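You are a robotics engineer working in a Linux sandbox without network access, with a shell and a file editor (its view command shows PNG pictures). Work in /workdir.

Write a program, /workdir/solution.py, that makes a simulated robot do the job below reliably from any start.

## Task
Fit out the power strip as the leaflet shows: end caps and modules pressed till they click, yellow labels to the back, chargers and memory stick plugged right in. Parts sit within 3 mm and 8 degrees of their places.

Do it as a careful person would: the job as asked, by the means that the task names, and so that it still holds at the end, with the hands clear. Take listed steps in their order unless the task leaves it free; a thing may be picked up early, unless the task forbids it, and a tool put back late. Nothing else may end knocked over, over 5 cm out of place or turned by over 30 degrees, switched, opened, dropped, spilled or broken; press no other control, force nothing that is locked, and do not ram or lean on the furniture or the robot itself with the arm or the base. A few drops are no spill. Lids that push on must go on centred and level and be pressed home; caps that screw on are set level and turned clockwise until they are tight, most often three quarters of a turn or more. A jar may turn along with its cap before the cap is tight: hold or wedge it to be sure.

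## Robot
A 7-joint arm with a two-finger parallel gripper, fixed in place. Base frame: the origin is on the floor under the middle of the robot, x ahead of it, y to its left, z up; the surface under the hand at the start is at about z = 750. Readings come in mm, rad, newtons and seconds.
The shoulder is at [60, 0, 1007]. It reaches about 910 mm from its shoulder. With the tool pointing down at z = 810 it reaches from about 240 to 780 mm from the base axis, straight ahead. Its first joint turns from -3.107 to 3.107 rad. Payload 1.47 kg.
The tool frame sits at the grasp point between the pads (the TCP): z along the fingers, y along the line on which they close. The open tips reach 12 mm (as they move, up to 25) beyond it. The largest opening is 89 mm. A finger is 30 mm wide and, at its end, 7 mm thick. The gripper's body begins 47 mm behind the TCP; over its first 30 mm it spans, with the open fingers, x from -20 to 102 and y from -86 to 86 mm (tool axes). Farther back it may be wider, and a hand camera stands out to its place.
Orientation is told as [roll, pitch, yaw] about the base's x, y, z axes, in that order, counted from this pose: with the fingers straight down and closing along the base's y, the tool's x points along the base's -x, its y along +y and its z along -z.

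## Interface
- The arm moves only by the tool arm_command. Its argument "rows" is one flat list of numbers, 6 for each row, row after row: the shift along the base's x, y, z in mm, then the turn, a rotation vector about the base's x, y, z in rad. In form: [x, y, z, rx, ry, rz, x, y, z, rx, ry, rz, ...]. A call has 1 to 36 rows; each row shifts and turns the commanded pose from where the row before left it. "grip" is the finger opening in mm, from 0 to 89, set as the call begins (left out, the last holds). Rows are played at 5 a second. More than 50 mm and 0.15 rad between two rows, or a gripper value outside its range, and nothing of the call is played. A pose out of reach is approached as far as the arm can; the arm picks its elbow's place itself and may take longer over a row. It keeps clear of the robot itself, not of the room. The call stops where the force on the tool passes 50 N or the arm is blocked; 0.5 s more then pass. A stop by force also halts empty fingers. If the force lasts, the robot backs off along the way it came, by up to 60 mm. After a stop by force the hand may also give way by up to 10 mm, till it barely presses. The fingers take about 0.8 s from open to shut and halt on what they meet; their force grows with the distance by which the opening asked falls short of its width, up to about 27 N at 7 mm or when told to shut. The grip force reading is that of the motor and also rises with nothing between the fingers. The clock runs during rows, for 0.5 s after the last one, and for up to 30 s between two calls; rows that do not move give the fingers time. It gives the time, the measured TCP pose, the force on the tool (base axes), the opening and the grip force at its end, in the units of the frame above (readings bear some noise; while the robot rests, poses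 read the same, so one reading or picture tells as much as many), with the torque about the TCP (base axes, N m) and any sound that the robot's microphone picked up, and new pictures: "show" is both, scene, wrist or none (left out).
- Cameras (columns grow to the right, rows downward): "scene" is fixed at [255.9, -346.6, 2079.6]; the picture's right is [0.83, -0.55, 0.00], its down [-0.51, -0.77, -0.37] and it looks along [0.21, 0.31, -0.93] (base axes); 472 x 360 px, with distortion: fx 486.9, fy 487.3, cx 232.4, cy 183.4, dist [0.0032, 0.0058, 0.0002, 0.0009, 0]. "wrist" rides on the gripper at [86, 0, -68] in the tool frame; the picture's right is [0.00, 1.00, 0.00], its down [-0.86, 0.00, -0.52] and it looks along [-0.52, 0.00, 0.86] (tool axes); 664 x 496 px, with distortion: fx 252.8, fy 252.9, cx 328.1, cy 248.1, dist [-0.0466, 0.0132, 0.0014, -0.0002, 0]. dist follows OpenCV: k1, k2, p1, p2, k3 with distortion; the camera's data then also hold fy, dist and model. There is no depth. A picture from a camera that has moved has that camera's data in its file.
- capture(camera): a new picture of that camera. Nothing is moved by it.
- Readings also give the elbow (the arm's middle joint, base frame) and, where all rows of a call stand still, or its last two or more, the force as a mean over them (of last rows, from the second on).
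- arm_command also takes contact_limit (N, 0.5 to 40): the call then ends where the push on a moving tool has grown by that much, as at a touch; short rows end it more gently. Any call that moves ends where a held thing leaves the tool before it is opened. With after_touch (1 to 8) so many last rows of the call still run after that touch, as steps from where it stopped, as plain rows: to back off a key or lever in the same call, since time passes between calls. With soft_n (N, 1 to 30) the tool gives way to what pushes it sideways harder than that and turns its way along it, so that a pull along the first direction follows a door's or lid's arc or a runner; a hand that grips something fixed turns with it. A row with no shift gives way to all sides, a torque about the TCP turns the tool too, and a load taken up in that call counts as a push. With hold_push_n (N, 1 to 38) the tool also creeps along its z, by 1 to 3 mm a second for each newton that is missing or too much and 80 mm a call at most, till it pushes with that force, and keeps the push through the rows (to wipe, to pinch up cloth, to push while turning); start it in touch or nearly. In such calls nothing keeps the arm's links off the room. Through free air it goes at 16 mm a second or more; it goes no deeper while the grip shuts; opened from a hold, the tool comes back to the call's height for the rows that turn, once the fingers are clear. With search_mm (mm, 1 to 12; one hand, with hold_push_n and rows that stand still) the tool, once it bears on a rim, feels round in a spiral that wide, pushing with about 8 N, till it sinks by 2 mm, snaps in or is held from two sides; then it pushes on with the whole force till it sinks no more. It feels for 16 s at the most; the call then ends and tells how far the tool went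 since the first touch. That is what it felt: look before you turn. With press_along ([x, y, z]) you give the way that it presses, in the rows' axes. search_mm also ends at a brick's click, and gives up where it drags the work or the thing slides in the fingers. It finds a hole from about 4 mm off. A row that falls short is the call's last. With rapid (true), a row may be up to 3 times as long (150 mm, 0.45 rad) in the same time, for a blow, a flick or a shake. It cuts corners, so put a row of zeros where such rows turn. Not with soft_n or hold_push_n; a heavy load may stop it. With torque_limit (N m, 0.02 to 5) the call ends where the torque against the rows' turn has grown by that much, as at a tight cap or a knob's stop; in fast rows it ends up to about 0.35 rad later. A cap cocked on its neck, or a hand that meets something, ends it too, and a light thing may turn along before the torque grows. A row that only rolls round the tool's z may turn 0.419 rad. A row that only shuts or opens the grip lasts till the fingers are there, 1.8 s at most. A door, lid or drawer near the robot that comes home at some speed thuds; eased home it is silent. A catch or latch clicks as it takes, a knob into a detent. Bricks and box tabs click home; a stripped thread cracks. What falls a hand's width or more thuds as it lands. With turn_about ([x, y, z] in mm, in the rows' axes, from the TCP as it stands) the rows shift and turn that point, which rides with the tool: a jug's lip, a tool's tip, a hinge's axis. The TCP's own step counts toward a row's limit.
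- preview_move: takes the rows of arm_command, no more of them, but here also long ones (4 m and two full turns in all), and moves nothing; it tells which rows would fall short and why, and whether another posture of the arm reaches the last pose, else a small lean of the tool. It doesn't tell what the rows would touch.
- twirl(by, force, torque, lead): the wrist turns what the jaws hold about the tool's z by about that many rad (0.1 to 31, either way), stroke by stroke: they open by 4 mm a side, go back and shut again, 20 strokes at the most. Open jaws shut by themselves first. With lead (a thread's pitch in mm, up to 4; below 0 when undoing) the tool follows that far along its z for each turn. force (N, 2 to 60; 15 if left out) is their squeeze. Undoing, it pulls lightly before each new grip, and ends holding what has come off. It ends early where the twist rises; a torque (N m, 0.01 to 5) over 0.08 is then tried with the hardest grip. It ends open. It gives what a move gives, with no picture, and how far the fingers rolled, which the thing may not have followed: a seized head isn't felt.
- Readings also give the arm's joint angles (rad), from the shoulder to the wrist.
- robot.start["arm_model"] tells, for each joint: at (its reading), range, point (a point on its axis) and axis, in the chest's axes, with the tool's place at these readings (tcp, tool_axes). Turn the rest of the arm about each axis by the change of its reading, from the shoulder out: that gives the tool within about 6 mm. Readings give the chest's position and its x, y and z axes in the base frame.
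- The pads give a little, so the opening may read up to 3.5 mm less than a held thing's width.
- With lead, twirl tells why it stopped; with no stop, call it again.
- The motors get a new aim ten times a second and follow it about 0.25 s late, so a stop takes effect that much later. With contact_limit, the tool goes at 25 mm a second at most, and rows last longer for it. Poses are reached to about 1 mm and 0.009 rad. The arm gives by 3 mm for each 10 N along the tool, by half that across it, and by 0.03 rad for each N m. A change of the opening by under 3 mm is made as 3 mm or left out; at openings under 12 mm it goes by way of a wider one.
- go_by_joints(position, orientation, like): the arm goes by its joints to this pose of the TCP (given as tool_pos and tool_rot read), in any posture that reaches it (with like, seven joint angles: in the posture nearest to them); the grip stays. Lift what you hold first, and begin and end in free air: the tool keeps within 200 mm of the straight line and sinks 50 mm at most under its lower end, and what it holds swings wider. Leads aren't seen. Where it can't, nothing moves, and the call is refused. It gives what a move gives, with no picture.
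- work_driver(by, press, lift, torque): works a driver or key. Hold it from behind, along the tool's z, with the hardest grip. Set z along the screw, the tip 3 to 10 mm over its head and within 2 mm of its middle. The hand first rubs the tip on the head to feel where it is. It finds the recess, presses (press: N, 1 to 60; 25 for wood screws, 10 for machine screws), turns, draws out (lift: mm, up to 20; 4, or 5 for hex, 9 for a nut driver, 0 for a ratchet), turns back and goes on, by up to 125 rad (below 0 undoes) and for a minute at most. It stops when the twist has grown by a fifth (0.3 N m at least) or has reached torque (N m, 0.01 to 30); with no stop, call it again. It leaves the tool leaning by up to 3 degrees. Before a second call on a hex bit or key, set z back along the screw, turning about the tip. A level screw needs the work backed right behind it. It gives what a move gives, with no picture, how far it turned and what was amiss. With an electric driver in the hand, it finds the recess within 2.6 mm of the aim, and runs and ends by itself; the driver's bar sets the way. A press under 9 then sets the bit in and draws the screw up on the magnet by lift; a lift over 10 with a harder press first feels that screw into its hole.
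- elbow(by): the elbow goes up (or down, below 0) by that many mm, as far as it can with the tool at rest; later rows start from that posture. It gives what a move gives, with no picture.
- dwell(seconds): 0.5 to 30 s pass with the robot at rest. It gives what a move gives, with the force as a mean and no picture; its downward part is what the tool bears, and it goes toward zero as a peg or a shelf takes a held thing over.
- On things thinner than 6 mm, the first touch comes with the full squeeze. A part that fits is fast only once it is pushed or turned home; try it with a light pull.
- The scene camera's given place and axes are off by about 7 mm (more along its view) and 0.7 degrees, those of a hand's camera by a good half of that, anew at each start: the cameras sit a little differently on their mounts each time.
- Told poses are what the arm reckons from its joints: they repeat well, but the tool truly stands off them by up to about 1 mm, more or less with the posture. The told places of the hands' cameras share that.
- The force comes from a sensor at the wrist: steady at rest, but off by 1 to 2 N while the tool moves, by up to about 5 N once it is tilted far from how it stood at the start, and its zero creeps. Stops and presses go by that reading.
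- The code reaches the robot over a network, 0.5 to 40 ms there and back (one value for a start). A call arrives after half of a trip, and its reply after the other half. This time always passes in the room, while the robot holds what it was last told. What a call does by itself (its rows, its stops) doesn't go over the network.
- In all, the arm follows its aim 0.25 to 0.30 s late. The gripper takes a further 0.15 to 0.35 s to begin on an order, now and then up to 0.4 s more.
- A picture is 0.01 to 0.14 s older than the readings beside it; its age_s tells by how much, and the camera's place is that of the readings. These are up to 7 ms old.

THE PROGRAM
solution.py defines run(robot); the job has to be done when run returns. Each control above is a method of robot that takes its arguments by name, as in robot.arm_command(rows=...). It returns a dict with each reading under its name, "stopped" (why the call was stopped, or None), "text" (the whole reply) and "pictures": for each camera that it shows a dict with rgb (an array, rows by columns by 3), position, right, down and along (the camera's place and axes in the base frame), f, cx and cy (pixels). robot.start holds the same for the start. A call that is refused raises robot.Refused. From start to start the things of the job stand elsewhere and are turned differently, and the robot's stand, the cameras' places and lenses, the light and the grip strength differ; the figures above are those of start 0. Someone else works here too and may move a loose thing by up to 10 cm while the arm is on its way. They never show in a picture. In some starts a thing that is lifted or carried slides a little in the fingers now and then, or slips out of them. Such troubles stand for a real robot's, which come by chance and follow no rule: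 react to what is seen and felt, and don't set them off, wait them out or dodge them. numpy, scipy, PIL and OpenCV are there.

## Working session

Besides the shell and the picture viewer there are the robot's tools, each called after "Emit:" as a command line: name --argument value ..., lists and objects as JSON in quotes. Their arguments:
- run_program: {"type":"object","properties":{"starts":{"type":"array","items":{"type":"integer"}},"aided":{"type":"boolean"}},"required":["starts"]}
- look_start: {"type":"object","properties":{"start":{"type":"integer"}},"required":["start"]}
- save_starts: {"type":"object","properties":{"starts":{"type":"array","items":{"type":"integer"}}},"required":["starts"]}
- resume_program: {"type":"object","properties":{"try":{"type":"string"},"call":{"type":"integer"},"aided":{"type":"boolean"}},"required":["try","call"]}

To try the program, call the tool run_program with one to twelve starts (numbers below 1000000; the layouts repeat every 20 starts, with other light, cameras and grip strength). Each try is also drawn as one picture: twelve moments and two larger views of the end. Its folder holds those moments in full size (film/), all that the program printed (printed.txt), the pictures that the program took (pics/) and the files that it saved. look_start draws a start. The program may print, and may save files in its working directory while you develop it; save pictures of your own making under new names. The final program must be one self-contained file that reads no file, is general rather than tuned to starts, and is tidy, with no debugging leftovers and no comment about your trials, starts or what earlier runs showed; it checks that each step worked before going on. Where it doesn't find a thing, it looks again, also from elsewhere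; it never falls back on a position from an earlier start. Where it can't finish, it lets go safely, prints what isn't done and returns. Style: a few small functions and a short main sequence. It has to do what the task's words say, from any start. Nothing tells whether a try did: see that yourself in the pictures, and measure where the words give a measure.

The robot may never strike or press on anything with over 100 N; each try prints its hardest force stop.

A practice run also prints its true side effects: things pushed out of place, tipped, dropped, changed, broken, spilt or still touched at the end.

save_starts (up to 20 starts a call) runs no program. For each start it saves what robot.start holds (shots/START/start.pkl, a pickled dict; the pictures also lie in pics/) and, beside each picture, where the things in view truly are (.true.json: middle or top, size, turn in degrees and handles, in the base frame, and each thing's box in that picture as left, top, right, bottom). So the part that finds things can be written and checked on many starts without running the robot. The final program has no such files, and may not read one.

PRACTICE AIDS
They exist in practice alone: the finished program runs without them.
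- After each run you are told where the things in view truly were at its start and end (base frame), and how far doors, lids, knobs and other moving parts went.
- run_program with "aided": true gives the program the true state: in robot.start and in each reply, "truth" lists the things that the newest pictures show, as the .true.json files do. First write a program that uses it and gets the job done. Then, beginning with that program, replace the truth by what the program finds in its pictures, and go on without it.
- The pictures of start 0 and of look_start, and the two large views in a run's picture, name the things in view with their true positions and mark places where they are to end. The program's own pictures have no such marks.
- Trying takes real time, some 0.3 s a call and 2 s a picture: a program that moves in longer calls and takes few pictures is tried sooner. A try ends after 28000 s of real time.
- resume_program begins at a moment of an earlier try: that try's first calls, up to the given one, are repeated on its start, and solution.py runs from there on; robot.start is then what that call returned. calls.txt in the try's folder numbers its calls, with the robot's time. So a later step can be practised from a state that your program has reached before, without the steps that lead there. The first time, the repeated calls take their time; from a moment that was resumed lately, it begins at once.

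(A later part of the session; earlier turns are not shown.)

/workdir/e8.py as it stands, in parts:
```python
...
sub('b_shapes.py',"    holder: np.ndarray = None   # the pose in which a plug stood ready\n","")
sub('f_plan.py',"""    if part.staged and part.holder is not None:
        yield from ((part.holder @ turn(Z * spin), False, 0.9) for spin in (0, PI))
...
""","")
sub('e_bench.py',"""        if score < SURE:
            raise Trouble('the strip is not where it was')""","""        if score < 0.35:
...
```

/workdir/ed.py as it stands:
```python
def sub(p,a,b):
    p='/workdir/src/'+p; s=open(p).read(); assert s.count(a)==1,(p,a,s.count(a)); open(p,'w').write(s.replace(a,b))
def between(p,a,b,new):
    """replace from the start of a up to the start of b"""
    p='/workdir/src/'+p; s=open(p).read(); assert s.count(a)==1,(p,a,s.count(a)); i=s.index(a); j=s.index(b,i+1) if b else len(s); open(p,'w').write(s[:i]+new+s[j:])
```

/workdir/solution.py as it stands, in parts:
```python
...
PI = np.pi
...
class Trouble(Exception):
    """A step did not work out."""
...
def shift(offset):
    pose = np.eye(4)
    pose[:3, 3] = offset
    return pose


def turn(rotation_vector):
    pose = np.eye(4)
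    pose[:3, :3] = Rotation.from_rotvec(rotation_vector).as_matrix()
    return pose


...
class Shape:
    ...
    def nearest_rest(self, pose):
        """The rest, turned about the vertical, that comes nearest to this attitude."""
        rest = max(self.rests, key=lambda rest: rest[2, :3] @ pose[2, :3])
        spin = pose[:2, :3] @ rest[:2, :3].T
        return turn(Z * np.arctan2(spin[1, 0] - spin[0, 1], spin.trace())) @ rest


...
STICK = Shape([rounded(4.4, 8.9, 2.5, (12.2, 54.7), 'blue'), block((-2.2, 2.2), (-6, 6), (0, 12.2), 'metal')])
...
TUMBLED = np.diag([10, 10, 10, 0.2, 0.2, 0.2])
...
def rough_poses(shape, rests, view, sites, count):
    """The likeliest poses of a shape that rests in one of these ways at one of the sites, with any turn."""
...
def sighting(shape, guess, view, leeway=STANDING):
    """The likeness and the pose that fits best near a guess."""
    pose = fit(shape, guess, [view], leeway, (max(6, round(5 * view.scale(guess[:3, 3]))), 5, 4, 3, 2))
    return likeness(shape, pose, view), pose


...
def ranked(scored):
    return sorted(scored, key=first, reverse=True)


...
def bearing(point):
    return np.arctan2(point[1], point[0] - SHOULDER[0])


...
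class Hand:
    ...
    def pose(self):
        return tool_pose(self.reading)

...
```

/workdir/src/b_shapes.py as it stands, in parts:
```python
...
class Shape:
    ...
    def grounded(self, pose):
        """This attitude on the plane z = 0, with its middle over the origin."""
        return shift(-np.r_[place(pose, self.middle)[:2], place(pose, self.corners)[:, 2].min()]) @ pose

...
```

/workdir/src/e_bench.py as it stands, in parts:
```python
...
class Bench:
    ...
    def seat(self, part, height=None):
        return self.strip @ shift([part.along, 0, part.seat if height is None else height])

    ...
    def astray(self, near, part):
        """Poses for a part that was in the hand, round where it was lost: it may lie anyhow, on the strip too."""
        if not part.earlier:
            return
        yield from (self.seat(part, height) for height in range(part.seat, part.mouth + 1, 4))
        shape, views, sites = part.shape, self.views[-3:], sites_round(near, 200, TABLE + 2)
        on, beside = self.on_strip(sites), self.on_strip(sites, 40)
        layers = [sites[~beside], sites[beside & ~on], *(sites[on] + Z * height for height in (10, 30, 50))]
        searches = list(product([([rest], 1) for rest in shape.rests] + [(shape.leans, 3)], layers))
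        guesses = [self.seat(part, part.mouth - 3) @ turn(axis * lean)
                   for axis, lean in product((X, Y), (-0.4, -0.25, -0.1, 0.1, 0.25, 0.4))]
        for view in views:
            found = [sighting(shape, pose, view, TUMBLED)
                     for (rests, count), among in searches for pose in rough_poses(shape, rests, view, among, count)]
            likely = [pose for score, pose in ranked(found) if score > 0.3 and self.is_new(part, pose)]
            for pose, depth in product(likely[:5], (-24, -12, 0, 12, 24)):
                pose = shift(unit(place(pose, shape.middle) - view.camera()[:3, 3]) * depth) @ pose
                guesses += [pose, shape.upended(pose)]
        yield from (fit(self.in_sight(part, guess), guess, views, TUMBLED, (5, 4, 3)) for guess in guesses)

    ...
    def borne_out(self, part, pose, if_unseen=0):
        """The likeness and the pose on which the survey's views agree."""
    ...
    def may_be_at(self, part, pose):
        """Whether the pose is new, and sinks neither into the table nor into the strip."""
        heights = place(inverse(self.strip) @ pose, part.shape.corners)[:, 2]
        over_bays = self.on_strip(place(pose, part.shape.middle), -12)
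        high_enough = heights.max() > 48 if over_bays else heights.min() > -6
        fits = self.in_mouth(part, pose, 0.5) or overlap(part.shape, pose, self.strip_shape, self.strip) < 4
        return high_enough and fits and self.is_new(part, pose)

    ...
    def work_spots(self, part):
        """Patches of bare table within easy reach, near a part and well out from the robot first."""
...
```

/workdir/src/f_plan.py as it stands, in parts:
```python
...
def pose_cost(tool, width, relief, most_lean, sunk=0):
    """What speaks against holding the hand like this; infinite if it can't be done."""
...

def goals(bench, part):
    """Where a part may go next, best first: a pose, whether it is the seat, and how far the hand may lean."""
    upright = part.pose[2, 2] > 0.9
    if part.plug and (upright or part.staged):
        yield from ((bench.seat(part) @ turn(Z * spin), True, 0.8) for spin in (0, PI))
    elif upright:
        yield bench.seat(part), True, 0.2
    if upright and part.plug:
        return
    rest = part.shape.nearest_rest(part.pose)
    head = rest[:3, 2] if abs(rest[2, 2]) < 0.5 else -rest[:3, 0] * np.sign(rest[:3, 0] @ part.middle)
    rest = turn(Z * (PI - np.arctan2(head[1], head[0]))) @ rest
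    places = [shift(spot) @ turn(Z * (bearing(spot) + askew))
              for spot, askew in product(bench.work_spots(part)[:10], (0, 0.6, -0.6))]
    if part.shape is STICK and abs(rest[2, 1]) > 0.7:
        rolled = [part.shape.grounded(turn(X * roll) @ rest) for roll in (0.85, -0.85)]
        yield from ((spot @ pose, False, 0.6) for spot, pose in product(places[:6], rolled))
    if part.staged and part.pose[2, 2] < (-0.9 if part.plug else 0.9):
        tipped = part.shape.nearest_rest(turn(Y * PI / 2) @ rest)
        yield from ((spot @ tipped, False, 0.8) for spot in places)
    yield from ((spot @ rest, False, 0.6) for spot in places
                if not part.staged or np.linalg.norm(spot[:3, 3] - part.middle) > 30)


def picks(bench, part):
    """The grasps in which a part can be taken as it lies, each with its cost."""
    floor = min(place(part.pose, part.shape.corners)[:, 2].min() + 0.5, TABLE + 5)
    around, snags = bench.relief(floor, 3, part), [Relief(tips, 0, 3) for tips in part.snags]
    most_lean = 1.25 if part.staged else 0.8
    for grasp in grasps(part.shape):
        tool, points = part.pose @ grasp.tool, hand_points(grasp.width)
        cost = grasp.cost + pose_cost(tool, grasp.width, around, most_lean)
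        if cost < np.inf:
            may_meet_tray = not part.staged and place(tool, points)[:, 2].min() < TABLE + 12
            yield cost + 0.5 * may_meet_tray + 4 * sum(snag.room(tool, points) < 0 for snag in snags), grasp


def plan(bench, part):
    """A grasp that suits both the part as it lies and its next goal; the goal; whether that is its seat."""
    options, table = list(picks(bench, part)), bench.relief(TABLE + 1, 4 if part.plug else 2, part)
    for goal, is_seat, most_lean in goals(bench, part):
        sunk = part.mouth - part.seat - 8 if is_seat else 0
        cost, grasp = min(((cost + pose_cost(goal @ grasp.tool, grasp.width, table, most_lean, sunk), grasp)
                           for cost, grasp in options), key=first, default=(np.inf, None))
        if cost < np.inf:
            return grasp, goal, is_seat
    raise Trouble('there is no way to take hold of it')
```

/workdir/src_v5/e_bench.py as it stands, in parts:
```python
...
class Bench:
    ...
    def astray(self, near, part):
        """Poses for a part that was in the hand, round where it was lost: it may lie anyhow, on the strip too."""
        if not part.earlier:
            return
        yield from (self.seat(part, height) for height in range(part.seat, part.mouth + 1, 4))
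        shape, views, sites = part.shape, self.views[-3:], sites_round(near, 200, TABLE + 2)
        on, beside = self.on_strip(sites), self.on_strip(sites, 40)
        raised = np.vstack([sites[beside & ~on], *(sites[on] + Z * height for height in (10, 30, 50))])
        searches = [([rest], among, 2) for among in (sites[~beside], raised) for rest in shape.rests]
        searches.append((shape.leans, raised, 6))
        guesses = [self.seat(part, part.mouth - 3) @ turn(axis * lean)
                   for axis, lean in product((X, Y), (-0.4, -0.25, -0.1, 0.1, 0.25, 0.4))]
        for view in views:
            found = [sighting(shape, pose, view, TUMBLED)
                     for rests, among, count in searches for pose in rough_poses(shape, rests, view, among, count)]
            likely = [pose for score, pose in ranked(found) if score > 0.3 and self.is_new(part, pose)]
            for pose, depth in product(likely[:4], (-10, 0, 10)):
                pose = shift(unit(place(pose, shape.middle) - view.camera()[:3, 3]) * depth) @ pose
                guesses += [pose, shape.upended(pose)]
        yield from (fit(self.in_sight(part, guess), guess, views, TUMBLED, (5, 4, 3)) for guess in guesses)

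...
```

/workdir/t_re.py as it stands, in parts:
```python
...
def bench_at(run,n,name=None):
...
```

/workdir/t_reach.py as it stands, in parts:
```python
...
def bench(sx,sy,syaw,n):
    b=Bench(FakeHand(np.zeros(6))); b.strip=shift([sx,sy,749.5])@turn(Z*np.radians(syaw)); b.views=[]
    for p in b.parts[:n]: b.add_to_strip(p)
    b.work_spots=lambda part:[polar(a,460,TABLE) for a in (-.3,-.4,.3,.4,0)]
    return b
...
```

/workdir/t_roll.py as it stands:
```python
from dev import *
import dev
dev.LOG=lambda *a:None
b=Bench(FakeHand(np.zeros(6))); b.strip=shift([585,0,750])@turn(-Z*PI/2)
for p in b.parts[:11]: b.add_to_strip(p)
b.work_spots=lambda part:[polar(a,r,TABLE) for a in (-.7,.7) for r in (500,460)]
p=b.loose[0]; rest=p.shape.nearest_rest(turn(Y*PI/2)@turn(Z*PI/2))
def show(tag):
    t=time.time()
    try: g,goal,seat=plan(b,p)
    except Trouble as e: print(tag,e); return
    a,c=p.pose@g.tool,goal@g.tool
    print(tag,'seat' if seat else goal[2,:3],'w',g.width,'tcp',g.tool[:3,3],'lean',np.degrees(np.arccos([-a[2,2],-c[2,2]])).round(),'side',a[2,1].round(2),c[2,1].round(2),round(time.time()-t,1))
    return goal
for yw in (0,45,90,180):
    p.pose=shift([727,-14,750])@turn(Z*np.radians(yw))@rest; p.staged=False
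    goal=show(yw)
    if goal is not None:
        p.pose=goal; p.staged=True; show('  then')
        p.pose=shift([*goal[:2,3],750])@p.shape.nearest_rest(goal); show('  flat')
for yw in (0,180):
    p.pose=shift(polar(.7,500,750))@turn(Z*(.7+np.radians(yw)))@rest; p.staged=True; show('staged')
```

View /workdir/v/a.png

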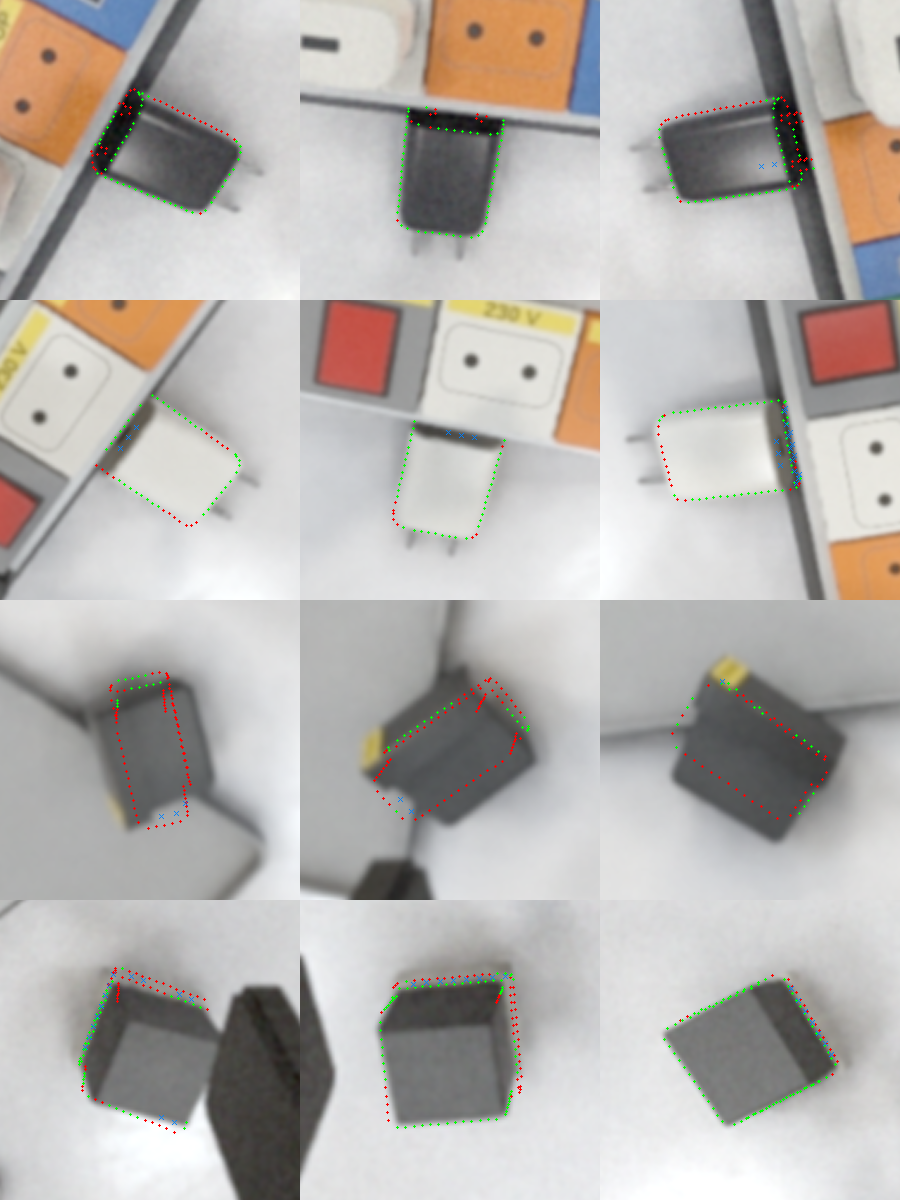

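```bash
cd /workdir && export OMP_NUM_THREADS=1 OPENBLAS_NUM_THREADS=1 && python - <<'EOF'
from ed import *
between('e_bench.py','''        layers = [sites[~beside]''','''        guesses = [self.seat(part, part.mouth - 3)''',
'''        raised = np.vstack([sites[beside & ~on], *(sites[on] + Z * height for height in (10, 30, 50))])
        searches = list(product([([rest], 2) for rest in shape.rests] + [(shape.leans, 6)], (sites[~beside], raised)))
''')
sub('e_bench.py','product(likely[:5], (-24, -12, 0, 12, 24))','product(likely[:4], (-10, 0, 10))')
between('f_plan.py','def goals(bench, part):','def picks(bench, part):','''def goals(bench, part):
    """What may come next for a part, best first: poses, whether they are its seat, how far the hand may lean.

    One that has fallen is laid on bare table with its head to the robot, and tipped over from there.
    """
    shape, upright = part.shape, part.pose[2, 2] > 0.9
    if part.plug and (upright or part.staged):
        yield [bench.seat(part) @ turn(Z * spin) for spin in (0, PI)], True, 0.8
    elif upright:
        yield [bench.seat(part)], True, 0.2
    if upright and part.plug:
        return
    rest = shape.nearest_rest(part.pose)
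    head = rest[:3, 2] if abs(rest[2, 2]) < 0.5 else -rest[:3, 0] * np.sign(rest[:3, 0] @ part.middle)
    rest = turn(Z * (PI - np.arctan2(head[1], head[0]))) @ rest
    places = [shift(spot) @ turn(Z * (bearing(spot) + askew))
              for spot, askew in product(bench.work_spots(part)[:10], (0, 0.6, -0.6))]
    if shape is STICK and abs(rest[2, 1]) > 0.7:
        rolled = [shape.grounded(turn(X * roll) @ rest) for roll in (0.85, -0.85)]
        yield [spot @ pose for spot, pose in product(places[:6], rolled)], False, 0.6
    if part.staged and part.pose[2, 2] < (-0.9 if part.plug else 0.9):
        tipped = shape.nearest_rest(turn(Y * PI / 2) @ rest)
        yield [spot @ tipped for spot in places], False, 0.8
    elsewhere = [spot for spot in places if not part.staged or np.linalg.norm(spot[:3, 3] - part.middle) > 30]
    yield [spot @ rest for spot in elsewhere], False, 0.6


''')
between('f_plan.py','''    for goal, is_seat, most_lean in goals(bench, part):''','''    raise Trouble('there is no way''','''    for poses, is_seat, most_lean in goals(bench, part):
        least, sunk = np.inf, part.mouth - part.seat - 8 if is_seat else 0
        for (rank, goal), (cost, grasp) in product(enumerate(poses), options):
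            cost += 0.3 * rank
            if cost < least:
                cost += pose_cost(goal @ grasp.tool, grasp.width, table, most_lean, sunk)
            if cost < least:
                least, choice = cost, (grasp, goal, is_seat)
        if least < np.inf:
            return choice
''')
EOF
python t_roll.py 2>/dev/null | head -4; cat > t_x.py <<'EOF'
from t_re import *
import dev
dev.LOG=lambda *a:None
b,p,near,t=bench_at('026_start184',762)
R=ranked([b.borne_out(p,g) for g in b.astray(near,p) if b.may_be_at(p,g)]); p.pose=R[0][1]
t=time.time(); g,goal,seat=plan(b,p); print(g.width,g.tool[:3,3],goal[:3,3],time.time()-t)
EOF
python t_x.py; python build.py final; awk 'length>116' solution.py; grep -n "LOG\|ERR" solution.py; python -m pyflakes solution.py 2>&1 | head
```

```text
0 [-0.75  0.66  0.  ] w 55 tcp [-8.05 19.14 27.35] lean [40.  9.] side 0.0 0.0 0.7
  then [-1.  0.  0.] w 55 tcp [-20.84   6.1   27.35] lean [41. nan] side 0.0 0.0 0.9
  flat seat w 18 tcp [-24.48   0.    53.16] lean [50. 40.] side 0.0 0.0 0.6
45 [ 0.75  0.66 -0.  ] w 55 tcp [ 8.17 19.05 27.35] lean [40.  9.] side 0.0 0.0 0.4
18 [-23.71   0.    27.2 ] [ 396.93 -399.75  754.4 ] 0.6555473804473877
1344 lines
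        searches = list(product([([rest], 2) for rest in shape.rests] + [(shape.leans, 6)], (sites[~beside], raised)))
                     for (rests, count), among in searches for pose in rough_poses(shape, rests, view, among, count)]
python3.13: No module named pyflakes
```

```bash
cd /workdir && export OMP_NUM_THREADS=1 OPENBLAS_NUM_THREADS=1 && python - <<'EOF'
from ed import *
sub('e_bench.py','''        searches = list(product([([rest], 2) for rest in shape.rests] + [(shape.leans, 6)], (sites[~beside], raised)))
''','''        ways = [([rest], 2) for rest in shape.rests] + [(shape.leans, 6)]
''')
sub('e_bench.py','''            found = [sighting(shape, pose, view, TUMBLED)
                     for (rests, count), among in searches for pose in rough_poses(shape, rests, view, among, count)]
''','''            found = [sighting(shape, pose, view, TUMBLED) for among in (sites[~beside], raised)
                     for rests, count in ways for pose in rough_poses(shape, rests, view, among, count)]
''')
EOF
python t_re.py 026_start181@630; python build.py final; awk 'length>116' solution.py
```

```text
026_start181@630 memory s t90 20s: | 0.94 e1 t89 | 0.73 e12 t92 | 0.58 e49 t89
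1344 lines
```

Emit:
run_program --starts '[200,201,202,203,204,205,206,207,208,209]' --aided false

```text
start 200: the program ran to its end; ended at 604 s after 378 calls; force stops 0; side effects: none; picture: runs/027_start200/film.png
truly, at the start (base frame, mm): power strip middle [586.0, 2.0, 771.0], turned -81.0 degrees; end cap middle [566.0, -240.0, 776.0], turned -97.0 degrees; end cap middle [566.0, -325.0, 776.0], turned -80.0 degrees; switch module middle [619.0, 327.0, 773.0], turned -80.0 degrees; white socket module middle [627.0, 249.0, 773.0], turned -90.0 degrees; orange socket module middle [610.0, 404.0, 773.0], turned -75.0 degrees; usb module middle [538.0, 288.0, 773.0], turned -87.0 degrees; network module middle [526.0, 397.0, 773.0], turned -79.0 degrees; video module middle [562.0, 229.0, 764.0], turned -104.0 degrees; blank module middle [532.0, 343.0, 773.0], turned -82.0 degrees; white charger middle [653.0, -295.0, 791.0], turned -90.0 degrees; black charger middle [653.0, -225.0, 791.0], turned -90.0 degrees; memory stick middle [653.0, -367.0, 791.0], turned -90.0 degrees; parts tray middle [599.0, 325.0, 755.0], turned -84.0 degrees
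truly, at the end (base frame, mm): power strip middle [586.0, 2.0, 771.0], turned -81.0 degrees; end cap middle [564.0, 131.0, 781.0], turned -80.0 degrees; end cap middle [608.0, -127.0, 781.0], turned -81.0 degrees; switch module middle [571.0, 93.0, 784.0], turned -80.0 degrees; white socket module middle [578.0, 48.0, 784.0], turned -80.0 degrees; orange socket module middle [586.0, 3.0, 784.0], turned -80.0 degrees; usb module middle [592.0, -31.0, 783.0], turned -80.0 degrees; network module middle [596.0, -54.0, 784.0], turned -81.0 degrees; video module middle [600.0, -77.0, 784.0], turned -80.0 degrees; blank module middle [603.0, -100.0, 784.0], turned -81.0 degrees; white charger middle [578.0, 48.0, 819.0], turned -80.0 degrees; black charger middle [586.0, 3.0, 819.0], turned -80.0 degrees; memory stick middle [592.0, -31.0, 818.0], turned -81.0 degrees; spray head middle [816.0, -236.0, 884.0], turned -71.0 degrees; spray trigger middle [826.0, -265.0, 960.0], turned to -0.0 degrees (shut 0.0, open 19.0); leaflet middle [861.0, 98.0, 883.0], turned -83.0 degrees
truly, parts that move: spray trigger turns from 0 (shut) to 19 (open) degrees: -0 at the start, -0 to -0 on the way, -0 at the end; spray nozzle turns from 0 (shut) to 90 (open) degrees: 0 at the start, 0 to 0 on the way, 0 at the end
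The strip is fitted out.

start 201: the program ran to its end; ended at 678 s after 423 calls; force stops 0; side effects: none; picture: runs/027_start201/film.png
truly, at the start (base frame, mm): power strip middle [620.0, 60.0, 771.0], turned -90.0 degrees; end cap middle [585.0, -225.0, 776.0], turned -84.0 degrees; end cap middle [604.0, -308.0, 776.0], turned -67.0 degrees; switch module middle [685.0, 365.0, 773.0], turned -86.0 degrees; white socket module middle [685.0, 287.0, 773.0], turned -96.0 degrees; orange socket module middle [685.0, 443.0, 773.0], turned -81.0 degrees; usb module middle [600.0, 335.0, 773.0], turned -93.0 degrees; network module middle [600.0, 445.0, 773.0], turned -85.0 degrees; video module middle [526.0, 155.0, 760.0], turned 17.0 degrees; blank module middle [600.0, 390.0, 773.0], turned -88.0 degrees; white charger middle [682.0, -259.0, 791.0], turned -77.0 degrees; black charger middle [667.0, -191.0, 791.0], turned -77.0 degrees; memory stick middle [699.0, -329.0, 791.0], turned -77.0 degrees
truly, at the end (base frame, mm): power strip middle [620.0, 60.0, 771.0], turned -90.0 degrees; end cap middle [620.0, 191.0, 781.0], turned -90.0 degrees; end cap middle [620.0, -71.0, 781.0], turned -90.0 degrees; switch module middle [620.0, 152.0, 784.0], turned -90.0 degrees; white socket module middle [620.0, 106.0, 784.0], turned -89.0 degrees; orange socket module middle [620.0, 61.0, 784.0], turned -90.0 degrees; usb module middle [620.0, 26.0, 783.0], turned -90.0 degrees; network module middle [620.0, 3.0, 784.0], turned -90.0 degrees; video module middle [620.0, -21.0, 784.0], turned -90.0 degrees; blank module middle [620.0, -44.0, 783.0], turned -90.0 degrees; white charger middle [620.0, 107.0, 819.0], turned -89.0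 degrees; black charger middle [620.0, 61.0, 819.0], turned -90.0 degrees; memory stick middle [620.0, 26.0, 818.0], turned -90.0 degrees; spray head middle [866.0, -186.0, 884.0], turned -71.0 degrees; leaflet middle [902.0, 150.0, 883.0], turned -88.0 degrees; spray trigger middle [876.0, -215.0, 960.0], turned to -0.0 degrees (shut 0.0, open 19.0)
truly, parts that move: spray trigger turns from 0 (shut) to 19 (open) degrees: -0 at the start, -0 to -0 on the way, -0 at the end; spray nozzle turns from 0 (shut) to 90 (open) degrees: 0 at the start, 0 to 0 on the way, 0 at the end
white socket module: the fingers missed it; looking again
The strip is fitted out.

start 202: the program ran to its end; ended at 577 s after 360 calls; force stops 0; side effects: none; picture: runs/027_start202/film.png
truly, at the start (base frame, mm): power strip middle [520.0, 60.0, 771.0], turned -90.0 degrees; end cap middle [483.0, -222.0, 776.0], turned -109.0 degrees; end cap middle [465.0, -305.0, 776.0], turned -92.0 degrees; switch module middle [557.0, 379.0, 773.0], turned -91.0 degrees; white socket module middle [550.0, 301.0, 773.0], turned -101.0 degrees; orange socket module middle [563.0, 457.0, 773.0], turned -86.0 degrees; usb module middle [469.0, 356.0, 773.0], turned -98.0 degrees; network module middle [478.0, 466.0, 773.0], turned -90.0 degrees; video module middle [476.0, 297.0, 764.0], turned 82.0 degrees; blank module middle [474.0, 411.0, 773.0], turned -93.0 degrees; white charger middle [556.0, -295.0, 791.0], turned -102.0 degrees; black charger middle [572.0, -227.0, 791.0], turned -102.0 degrees; memory stick middle [541.0, -365.0, 791.0], turned -102.0 degrees; parts tray middle [537.0, 381.0, 755.0], turned -95.0 degrees; leaflet middle [794.0, 163.0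, 883.0], turned -94.0 degrees
truly, at the end (base frame, mm): power strip middle [519.0, 60.0, 771.0], turned -90.0 degrees; end cap middle [520.0, -71.0, 781.0], turned -90.0 degrees; end cap middle [519.0, 191.0, 781.0], turned -90.0 degrees; switch module middle [519.0, 152.0, 784.0], turned -90.0 degrees; white socket module middle [519.0, 107.0, 784.0], turned -90.0 degrees; orange socket module middle [519.0, 61.0, 784.0], turned -90.0 degrees; usb module middle [520.0, 26.0, 783.0], turned -89.0 degrees; network module middle [520.0, 3.0, 784.0], turned -90.0 degrees; video module middle [520.0, -20.0, 784.0], turned -90.0 degrees; blank module middle [520.0, -44.0, 784.0], turned -90.0 degrees; white charger middle [519.0, 107.0, 819.0], turned -90.0 degrees; black charger middle [519.0, 61.0, 819.0], turned -90.0 degrees; memory stick middle [520.0, 26.0, 818.0], turned -90.0 degrees; spray head middle [766.0, -186.0, 884.0], turned -71.0 degrees; leaflet middle [794.0, 163.0, 883.0], turned -94.0 degrees; spray trigger middle [776.0, -215.0, 960.0], turned to -0.0 degrees (shut 0.0, open 19.0)
truly, parts that move: spray trigger turns from 0 (shut) to 19 (open) degrees: -0 at the start, -0 to -0 on the way, -0 at the end; spray nozzle turns from 0 (shut) to 90 (open) degrees: 0 at the start, 0 to 0 on the way, 0 at the end
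The strip is fitted out.

start 203: the program ran to its end; ended at 586 s after 366 calls; force stops 0; side effects: none; picture: runs/027_start203/film.png
truly, at the start (base frame, mm): power strip middle [520.0, 60.0, 771.0], turned -90.0 degrees; end cap middle [518.0, -198.0, 776.0], turned -101.0 degrees; end cap middle [511.0, -282.0, 776.0], turned -84.0 degrees; switch module middle [585.0, 365.0, 773.0], turned -86.0 degrees; white socket module middle [585.0, 287.0, 773.0], turned -96.0 degrees; orange socket module middle [585.0, 443.0, 773.0], turned -81.0 degrees; usb module middle [500.0, 335.0, 773.0], turned -93.0 degrees; network module middle [500.0, 445.0, 773.0], turned -85.0 degrees; video module middle [404.0, 168.0, 760.0], turned -101.0 degrees; blank module middle [500.0, 390.0, 773.0], turned -88.0 degrees; white charger middle [600.0, -259.0, 791.0], turned -94.0 degrees; black charger middle [605.0, -189.0, 791.0], turned -94.0 degrees; memory stick middle [595.0, -331.0, 791.0], turned -94.0 degrees; parts tray middle [565.0, 365.0, 755.0], turned -90.0 degrees; leaflet middle [794.0, 172.0, 883.0], turned -86.0 degrees
truly, at the end (base frame, mm): power strip middle [519.0, 60.0, 771.0], turned -90.0 degrees; end cap middle [520.0, -71.0, 781.0], turned -90.0 degrees; end cap middle [518.0, 191.0, 781.0], turned -90.0 degrees; switch module middle [519.0, 152.0, 784.0], turned -90.0 degrees; white socket module middle [519.0, 107.0, 784.0], turned -90.0 degrees; orange socket module middle [519.0, 61.0, 784.0], turned -90.0 degrees; usb module middle [520.0, 26.0, 783.0], turned -89.0 degrees; network module middle [520.0, 3.0, 784.0], turned -90.0 degrees; video module middle [520.0, -20.0, 784.0], turned -90.0 degrees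; blank module middle [520.0, -44.0, 785.0], turned -90.0 degrees; white charger middle [519.0, 107.0, 819.0], turned -90.0 degrees; black charger middle [519.0, 61.0, 819.0], turned -90.0 degrees; memory stick middle [520.0, 27.0, 818.0], turned -90.0 degrees; spray head middle [766.0, -186.0, 884.0], turned -71.0 degrees; leaflet middle [794.0, 172.0, 883.0], turned -86.0 degrees; spray trigger middle [776.0, -215.0, 960.0], turned to -0.0 degrees (shut 0.0, open 19.0)
truly, parts that move: spray trigger turns from 0 (shut) to 19 (open) degrees: -0 at the start, -0 to -0 on the way, -0 at the end; spray nozzle turns from 0 (shut) to 90 (open) degrees: 0 at the start, 0 to 0 on the way, 0 at the end
The strip is fitted out.

start 204: the program ran to its end; ended at 646 s after 407 calls; force stops 0; side effects: none; picture: runs/027_start204/film.png
truly, at the start (base frame, mm): power strip middle [545.0, -51.0, 771.0], turned -74.0 degrees; end cap middle [497.0, -318.0, 776.0], turned -106.0 degrees; end cap middle [483.0, -402.0, 776.0], turned -89.0 degrees; switch module middle [585.0, 265.0, 773.0], turned -86.0 degrees; white socket module middle [585.0, 187.0, 773.0], turned -96.0 degrees; orange socket module middle [585.0, 343.0, 773.0], turned -81.0 degrees; usb module middle [500.0, 235.0, 773.0], turned -93.0 degrees; network module middle [500.0, 345.0, 773.0], turned -85.0 degrees; video module middle [425.0, 159.0, 760.0], turned 27.0 degrees; blank module middle [500.0, 290.0, 773.0], turned -88.0 degrees; white charger middle [574.0, -386.0, 791.0], turned -99.0 degrees; black charger middle [585.0, -317.0, 791.0], turned -99.0 degrees; memory stick middle [562.0, -457.0, 791.0], turned -99.0 degrees; spray head middle [766.0,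 -286.0, 884.0], turned -71.0 degrees; parts tray middle [549.0, -382.0, 763.0], turned -99.0 degrees
truly, at the end (base frame, mm): power strip middle [545.0, -51.0, 771.0], turned -74.0 degrees; end cap middle [508.0, 75.0, 781.0], turned -74.0 degrees; end cap middle [582.0, -177.0, 781.0], turned -74.0 degrees; switch module middle [519.0, 38.0, 784.0], turned -74.0 degrees; white socket module middle [532.0, -6.0, 784.0], turned -74.0 degrees; orange socket module middle [545.0, -50.0, 784.0], turned -74.0 degrees; usb module middle [555.0, -83.0, 783.0], turned -74.0 degrees; network module middle [561.0, -106.0, 784.0], turned -74.0 degrees; video module middle [568.0, -128.0, 784.0], turned -73.0 degrees; blank module middle [574.0, -150.0, 783.0], turned -74.0 degrees; white charger middle [532.0, -7.0, 819.0], turned -74.0 degrees; black charger middle [545.0, -50.0, 819.0], turned -74.0 degrees; memory stick middle [555.0, -83.0, 818.0], turned -72.0 degrees; spray head middle [766.0, -286.0, 884.0], turned -71.0 degrees; leaflet middle [797.0, 66.0, 883.0], turned -93.0 degrees; spray bottle middle [764.0, -281.0, 850.0], turned -71.0 degrees
truly, parts that move: spray nozzle turns from 0 (shut) to 90 (open) degrees: 0 at the start, 0 to 0 on the way, 0 at the end
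video module: the fingers met something beside it; looking again
video module: it slipped out of the fingers; looking again
The strip is fitted out.

start 205: the program ran to its end; ended at 589 s after 374 calls; force stops 0; side effects: none; picture: runs/027_start205/film.png
truly, at the start (base frame, mm): power strip middle [570.0, 110.0, 771.0], turned -90.0 degrees; end cap middle [513.0, -149.0, 776.0], turned -91.0 degrees; end cap middle [523.0, -233.0, 776.0], turned -74.0 degrees; switch module middle [635.0, 415.0, 773.0], turned -86.0 degrees; white socket module middle [635.0, 337.0, 773.0], turned -96.0 degrees; orange socket module middle [635.0, 493.0, 773.0], turned -81.0 degrees; usb module middle [550.0, 385.0, 773.0], turned -93.0 degrees; network module middle [550.0, 495.0, 773.0], turned -85.0 degrees; video module middle [440.0, 218.0, 760.0], turned -75.0 degrees; blank module middle [550.0, 440.0, 773.0], turned -88.0 degrees; white charger middle [606.0, -194.0, 791.0], turned -84.0 degrees; black charger middle [598.0, -124.0, 791.0], turned -84.0 degrees; memory stick middle [614.0, -265.0, 791.0], turned -84.0 degrees; parts tray middle [581.0, -197.0, 763.0], turned -84.0 degrees; spray head middle [816.0, -136.0, 884.0], turned -71.0 degrees; spray trigger middle [826.0, -165.0, 960.0], turned to -0.0 degrees (shut 0.0, open 19.0)
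truly, at the end (base frame, mm): power strip middle [570.0, 110.0, 771.0], turned -90.0 degrees; end cap middle [570.0, -21.0, 781.0], turned -90.0 degrees; end cap middle [570.0, 241.0, 781.0], turned -90.0 degrees; switch module middle [570.0, 202.0, 784.0], turned -90.0 degrees; white socket module middle [570.0, 157.0, 784.0], turned -90.0 degrees; orange socket module middle [570.0, 111.0, 784.0], turned -90.0 degrees; usb module middle [570.0, 76.0, 783.0], turned -90.0 degrees; network module middle [570.0, 53.0, 784.0], turned -90.0 degrees; video module middle [570.0, 29.0, 784.0], turned -90.0 degrees; blank module middle [570.0, 6.0, 783.0], turned -90.0 degrees; white charger middle [570.0, 157.0, 819.0], turned -90.0 degrees; black charger middle [570.0, 111.0, 819.0], turned -90.0 degrees; memory stick middle [570.0, 76.0, 818.0], turned -90.0 degrees; spray head middle [816.0, -136.0, 884.0], turned -71.0 degrees; spray trigger middle [826.0, -165.0, 960.0], turned to -0.0 degrees (shut 0.0, open 19.0); parts tray middle [581.0, -197.0, 763.0], turned -84.0 degrees
truly, parts that move: spray trigger turns from 0 (shut) to 19 (open) degrees: -0 at the start, -0 to -0 on the way, -0 at the end; spray nozzle turns from 0 (shut) to 90 (open) degrees: 0 at the start, 0 to 0 on the way, 0 at the end
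The strip is fitted out.

start 206: the program ran to its end; ended at 556 s after 341 calls; force stops 0; side effects: none; picture: runs/027_start206/film.png
truly, at the start (base frame, mm): power strip middle [520.0, 110.0, 771.0], turned -90.0 degrees; end cap middle [520.0, -131.0, 776.0], turned -99.0 degrees; end cap middle [517.0, -216.0, 776.0], turned -82.0 degrees; switch module middle [585.0, 415.0, 773.0], turned -86.0 degrees; white socket module middle [585.0, 337.0, 773.0], turned -96.0 degrees; orange socket module middle [585.0, 493.0, 773.0], turned -81.0 degrees; usb module middle [500.0, 385.0, 773.0], turned -93.0 degrees; network module middle [500.0, 495.0, 773.0], turned -85.0 degrees; video module middle [422.0, 226.0, 760.0], turned 83.0 degrees; blank module middle [500.0, 440.0, 773.0], turned -88.0 degrees; white charger middle [605.0, -189.0, 791.0], turned -92.0 degrees; black charger middle [608.0, -120.0, 791.0], turned -92.0 degrees; memory stick middle [602.0, -261.0, 791.0], turned -92.0 degrees; parts tray middle [565.0, 415.0, 755.0], turned -90.0 degrees; leaflet middle [790.0, 177.0, 883.0], turned -91.0 degrees
truly, at the end (base frame, mm): power strip middle [520.0, 110.0, 771.0], turned -90.0 degrees; end cap middle [520.0, -21.0, 781.0], turned -90.0 degrees; end cap middle [520.0, 241.0, 781.0], turned -90.0 degrees; switch module middle [520.0, 202.0, 784.0], turned -90.0 degrees; white socket module middle [520.0, 157.0, 784.0], turned -90.0 degrees; orange socket module middle [519.0, 111.0, 785.0], turned -90.0 degrees; usb module middle [520.0, 76.0, 783.0], turned -90.0 degrees; network module middle [520.0, 53.0, 785.0], turned -90.0 degrees; video module middle [520.0, 30.0, 784.0], turned -90.0 degrees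; blank module middle [520.0, 6.0, 783.0], turned -90.0 degrees; white charger middle [520.0, 157.0, 819.0], turned -90.0 degrees; black charger middle [519.0, 111.0, 820.0], turned -90.0 degrees; memory stick middle [520.0, 77.0, 819.0], turned -90.0 degrees; spray head middle [766.0, -136.0, 884.0], turned -71.0 degrees; leaflet middle [790.0, 177.0, 883.0], turned -91.0 degrees; spray trigger middle [776.0, -165.0, 960.0], turned to -0.0 degrees (shut 0.0, open 19.0)
truly, parts that move: spray trigger turns from 0 (shut) to 19 (open) degrees: -0 at the start, -0 to -0 on the way, -0 at the end; spray nozzle turns from 0 (shut) to 90 (open) degrees: 0 at the start, 0 to 0 on the way, 0 at the end
The strip is fitted out.

start 207: the program ran to its end; ended at 579 s after 352 calls; force stops 0; side effects: none; picture: runs/027_start207/film.png
truly, at the start (base frame, mm): power strip middle [520.0, 10.0, 771.0], turned -90.0 degrees; end cap middle [484.0, -272.0, 776.0], turned -104.0 degrees; end cap middle [473.0, -356.0, 776.0], turned -87.0 degrees; switch module middle [585.0, 315.0, 773.0], turned -86.0 degrees; white socket module middle [585.0, 237.0, 773.0], turned -96.0 degrees; orange socket module middle [585.0, 393.0, 773.0], turned -81.0 degrees; usb module middle [500.0, 285.0, 773.0], turned -93.0 degrees; network module middle [500.0, 395.0, 773.0], turned -85.0 degrees; video module middle [382.0, 255.0, 760.0], turned 150.0 degrees; blank module middle [500.0, 340.0, 773.0], turned -88.0 degrees; white charger middle [563.0, -337.0, 791.0], turned -97.0 degrees; black charger middle [572.0, -268.0, 791.0], turned -97.0 degrees; memory stick middle [554.0, -409.0, 791.0], turned -97.0 degrees; parts tray middle [565.0, 315.0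, 755.0], turned -90.0 degrees
truly, at the end (base frame, mm): power strip middle [519.0, 10.0, 771.0], turned -90.0 degrees; end cap middle [519.0, -121.0, 781.0], turned -90.0 degrees; end cap middle [520.0, 141.0, 781.0], turned -90.0 degrees; switch module middle [520.0, 102.0, 784.0], turned -90.0 degrees; white socket module middle [520.0, 56.0, 784.0], turned -90.0 degrees; orange socket module middle [519.0, 11.0, 784.0], turned -90.0 degrees; usb module middle [519.0, -24.0, 783.0], turned -90.0 degrees; network module middle [519.0, -47.0, 784.0], turned -90.0 degrees; video module middle [519.0, -71.0, 784.0], turned -90.0 degrees; blank module middle [519.0, -94.0, 784.0], turned -90.0 degrees; white charger middle [520.0, 56.0, 819.0], turned -90.0 degrees; black charger middle [519.0, 11.0, 819.0], turned -90.0 degrees; memory stick middle [520.0, -24.0, 818.0], turned -90.0 degrees; spray head middle [766.0, -236.0, 884.0], turned -71.0 degrees; leaflet middle [817.0, 68.0, 883.0], turned -97.0 degrees; spray trigger middle [776.0, -265.0, 960.0], turned to -0.0 degrees (shut 0.0, open 19.0)
truly, parts that move: spray trigger turns from 0 (shut) to 19 (open) degrees: -0 at the start, -0 to -0 on the way, -0 at the end; spray nozzle turns from 0 (shut) to 90 (open) degrees: 0 at the start, 0 to 0 on the way, 0 at the end
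The strip is fitted out.

start 208: the program ran to its end; ended at 644 s after 395 calls; force stops 0; side effects: none; picture: runs/027_start208/film.png
truly, at the start (base frame, mm): power strip middle [584.0, 39.0, 771.0], turned 47.0 degrees; end cap middle [524.0, -211.0, 776.0], turned -97.0 degrees; end cap middle [524.0, -296.0, 776.0], turned -80.0 degrees; switch module middle [635.0, 365.0, 773.0], turned -86.0 degrees; white socket module middle [635.0, 287.0, 773.0], turned -96.0 degrees; orange socket module middle [635.0, 443.0, 773.0], turned -81.0 degrees; usb module middle [550.0, 335.0, 773.0], turned -93.0 degrees; network module middle [550.0, 445.0, 773.0], turned -85.0 degrees; video module middle [446.0, 255.0, 760.0], turned 161.0 degrees; blank module middle [550.0, 390.0, 773.0], turned -88.0 degrees; white charger middle [611.0, -266.0, 791.0], turned -90.0 degrees; black charger middle [611.0, -196.0, 791.0], turned -90.0 degrees; memory stick middle [611.0, -338.0, 791.0], turned -90.0 degrees; parts tray middle [615.0, 365.0, 755.0], turned -90.0 degrees; leaflet middle [855.0, 110.0, 883.0], turned -86.0 degrees
truly, at the end (base frame, mm): power strip middle [584.0, 39.0, 771.0], turned 47.0 degrees; end cap middle [673.0, 135.0, 781.0], turned 47.0 degrees; end cap middle [495.0, -57.0, 781.0], turned 47.0 degrees; switch module middle [521.0, -29.0, 784.0], turned 47.0 degrees; white socket module middle [553.0, 5.0, 784.0], turned 47.0 degrees; orange socket module middle [584.0, 38.0, 784.0], turned 47.0 degrees; usb module middle [607.0, 63.0, 783.0], turned 48.0 degrees; network module middle [623.0, 81.0, 784.0], turned 47.0 degrees; video module middle [639.0, 98.0, 784.0], turned 47.0 degrees; blank module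 middle [655.0, 115.0, 784.0], turned 47.0 degrees; white charger middle [553.0, 5.0, 820.0], turned 47.0 degrees; black charger middle [584.0, 38.0, 819.0], turned 47.0 degrees; memory stick middle [608.0, 64.0, 819.0], turned 47.0 degrees; leaflet middle [855.0, 110.0, 883.0], turned -86.0 degrees; spray head middle [816.0, -186.0, 884.0], turned -71.0 degrees; spray trigger middle [826.0, -215.0, 960.0], turned to -0.0 degrees (shut 0.0, open 19.0)
truly, parts that move: spray trigger turns from 0 (shut) to 19 (open) degrees: -0 at the start, -0 to -0 on the way, -0 at the end; spray nozzle turns from 0 (shut) to 90 (open) degrees: 0 at the start, 0 to 0 on the way, 0 at the end
The strip is fitted out.

start 209: the program ran to its end; ended at 703 s after 430 calls; force stops 0; side effects: none; picture: runs/027_start209/film.png
truly, at the start (base frame, mm): power strip middle [540.0, -30.0, 771.0], turned -99.0 degrees; end cap middle [509.0, -300.0, 776.0], turned -109.0 degrees; end cap middle [491.0, -383.0, 776.0], turned -92.0 degrees; switch module middle [561.0, 311.0, 773.0], turned -76.0 degrees; white socket module middle [575.0, 235.0, 773.0], turned -86.0 degrees; orange socket module middle [547.0, 388.0, 773.0], turned -70.0 degrees; usb module middle [483.0, 266.0, 773.0], turned -83.0 degrees; network module middle [463.0, 375.0, 773.0], turned -75.0 degrees; video module middle [414.0, 178.0, 760.0], turned 0.0 degrees; blank module middle [473.0, 320.0, 773.0], turned -78.0 degrees; white charger middle [583.0, -371.0, 791.0], turned -102.0 degrees; black charger middle [597.0, -303.0, 791.0], turned -102.0 degrees; memory stick middle [568.0, -442.0, 791.0], turned -102.0 degrees; parts tray middle [541.0, 308.0, 755.0], turned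 -79.0 degrees
truly, at the end (base frame, mm): power strip middle [593.0, -54.0, 771.0], turned -103.0 degrees; end cap middle [623.0, 74.0, 781.0], turned -103.0 degrees; end cap middle [563.0, -182.0, 781.0], turned -103.0 degrees; switch module middle [614.0, 36.0, 784.0], turned -103.0 degrees; white socket module middle [604.0, -9.0, 784.0], turned -103.0 degrees; orange socket module middle [593.0, -53.0, 784.0], turned -103.0 degrees; usb module middle [586.0, -87.0, 783.0], turned -103.0 degrees; network module middle [580.0, -110.0, 784.0], turned -103.0 degrees; video module middle [575.0, -132.0, 784.0], turned -103.0 degrees; blank module middle [570.0, -155.0, 785.0], turned -103.0 degrees; white charger middle [604.0, -9.0, 819.0], turned -103.0 degrees; black charger middle [593.0, -54.0, 819.0], turned -103.0 degrees; memory stick middle [586.0, -87.0, 819.0], turned -103.0 degrees; spray head middle [766.0, -286.0, 884.0], turned -71.0 degrees; leaflet middle [812.0, 22.0, 883.0], turned -87.0 degrees; spray trigger middle [776.0, -315.0, 960.0], turned to -0.0 degrees (shut 0.0, open 19.0)
truly, parts that move: spray trigger turns from 0 (shut) to 19 (open) degrees: -0 at the start, -0 to -0 on the way, -0 at the end; spray nozzle turns from 0 (shut) to 90 (open) degrees: 0 at the start, 0 to 0 on the way, 0 at the end
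left end cap: the strip can't be made out from near by; looking again
orange socket module: it slipped out of the fingers; looking again
The strip is fitted out.
```

View /workdir/runs/027_start209/film.png

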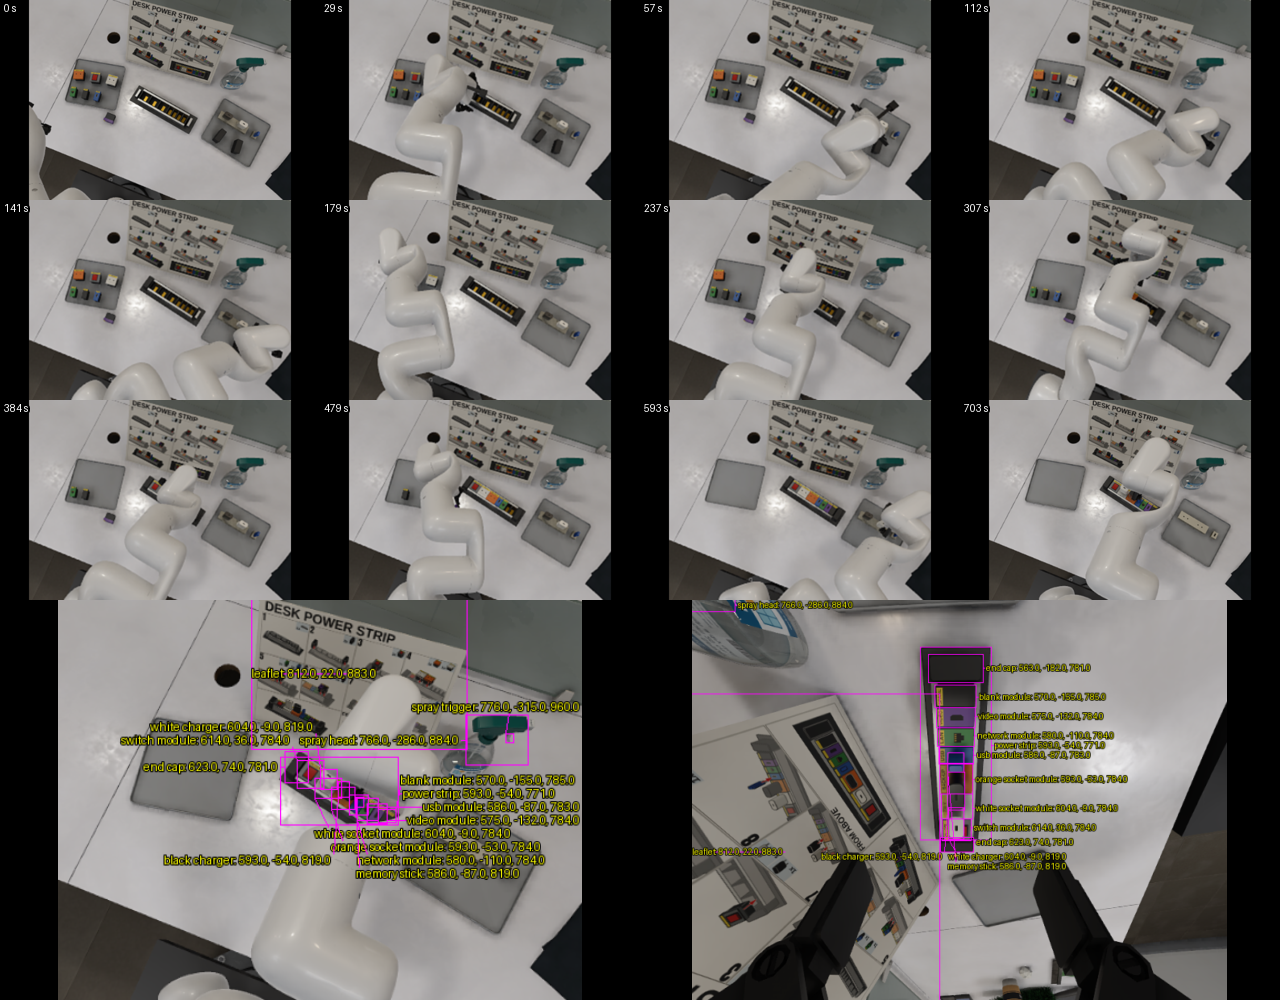

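```bash
cd /workdir && cp solution.py final_v1.py && ls runs/027_start209 runs/027_start209/film && head -c 1500 runs/027_start209/calls.txt
```

```text
runs/027_start209:
calls.txt
film
film.png
pics
printed.txt
solution.py

runs/027_start209/film:
00_0s.png
01_29s.png
02_57s.png
03_112s.png
04_141s.png
05_179s.png
06_237s.png
07_307s.png
08_384s.png
09_479s.png
10_593s.png
11_703s.png
1 3.2 s go_by_joints
2 4.5 s arm_command
3 7.2 s arm_command
4 7.2 s capture
5 8.9 s arm_command
6 8.9 s capture
7 10.7 s arm_command
8 10.7 s capture
9 12.5 s arm_command
10 12.5 s capture
11 14.4 s arm_command
12 14.4 s capture
13 23.3 s arm_command
14 26.4 s arm_command
15 26.5 s capture
16 28.5 s arm_command
17 28.5 s capture
18 32.9 s arm_command
19 32.9 s capture
20 37.4 s arm_command
21 37.4 s capture
22 39.4 s arm_command
23 39.4 s capture
24 41.7 s arm_command
25 44.3 s go_by_joints
26 45.6 s arm_command
27 49.2 s arm_command
28 49.2 s capture
29 51.8 s arm_command
30 51.8 s capture
31 53.6 s arm_command
32 53.6 s capture
33 55.3 s arm_command
34 55.3 s capture
35 57.1 s arm_command
36 57.1 s capture
37 66.2 s arm_command
38 69.4 s arm_command
39 69.4 s capture
40 71.5 s arm_command
41 71.5 s capture
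42 76.0 s arm_command
43 76.0 s capture
44 80.5 s arm_command
45 80.5 s capture
46 82.6 s arm_command
47 82.6 s capture
48 111.5 s arm_command
49 111.5 s capture
50 113.2 s arm_command
51 115.9 s arm_command
52 117.6 s arm_command
53 119.4 s arm_command
54 120.3 s arm_command
55 123.4 s arm_command
56 123.4 s capture
57 124.4 s arm_command
58 125.9 s arm_command
59 128.2 s arm_command
60 129.2 s arm_command
61 130.1 s arm_command
62 131.0 s arm_command
63 131.9 s arm_command
64 132.9 s arm_command
65 134.6 s arm_command
66 135.8 s arm_command
67 137.7 s arm_command
68 137.7 s capture
69 141.4 s arm_command
70 141.4 s capture
71 143.6 s arm_command
72 146.4 s arm_command
```

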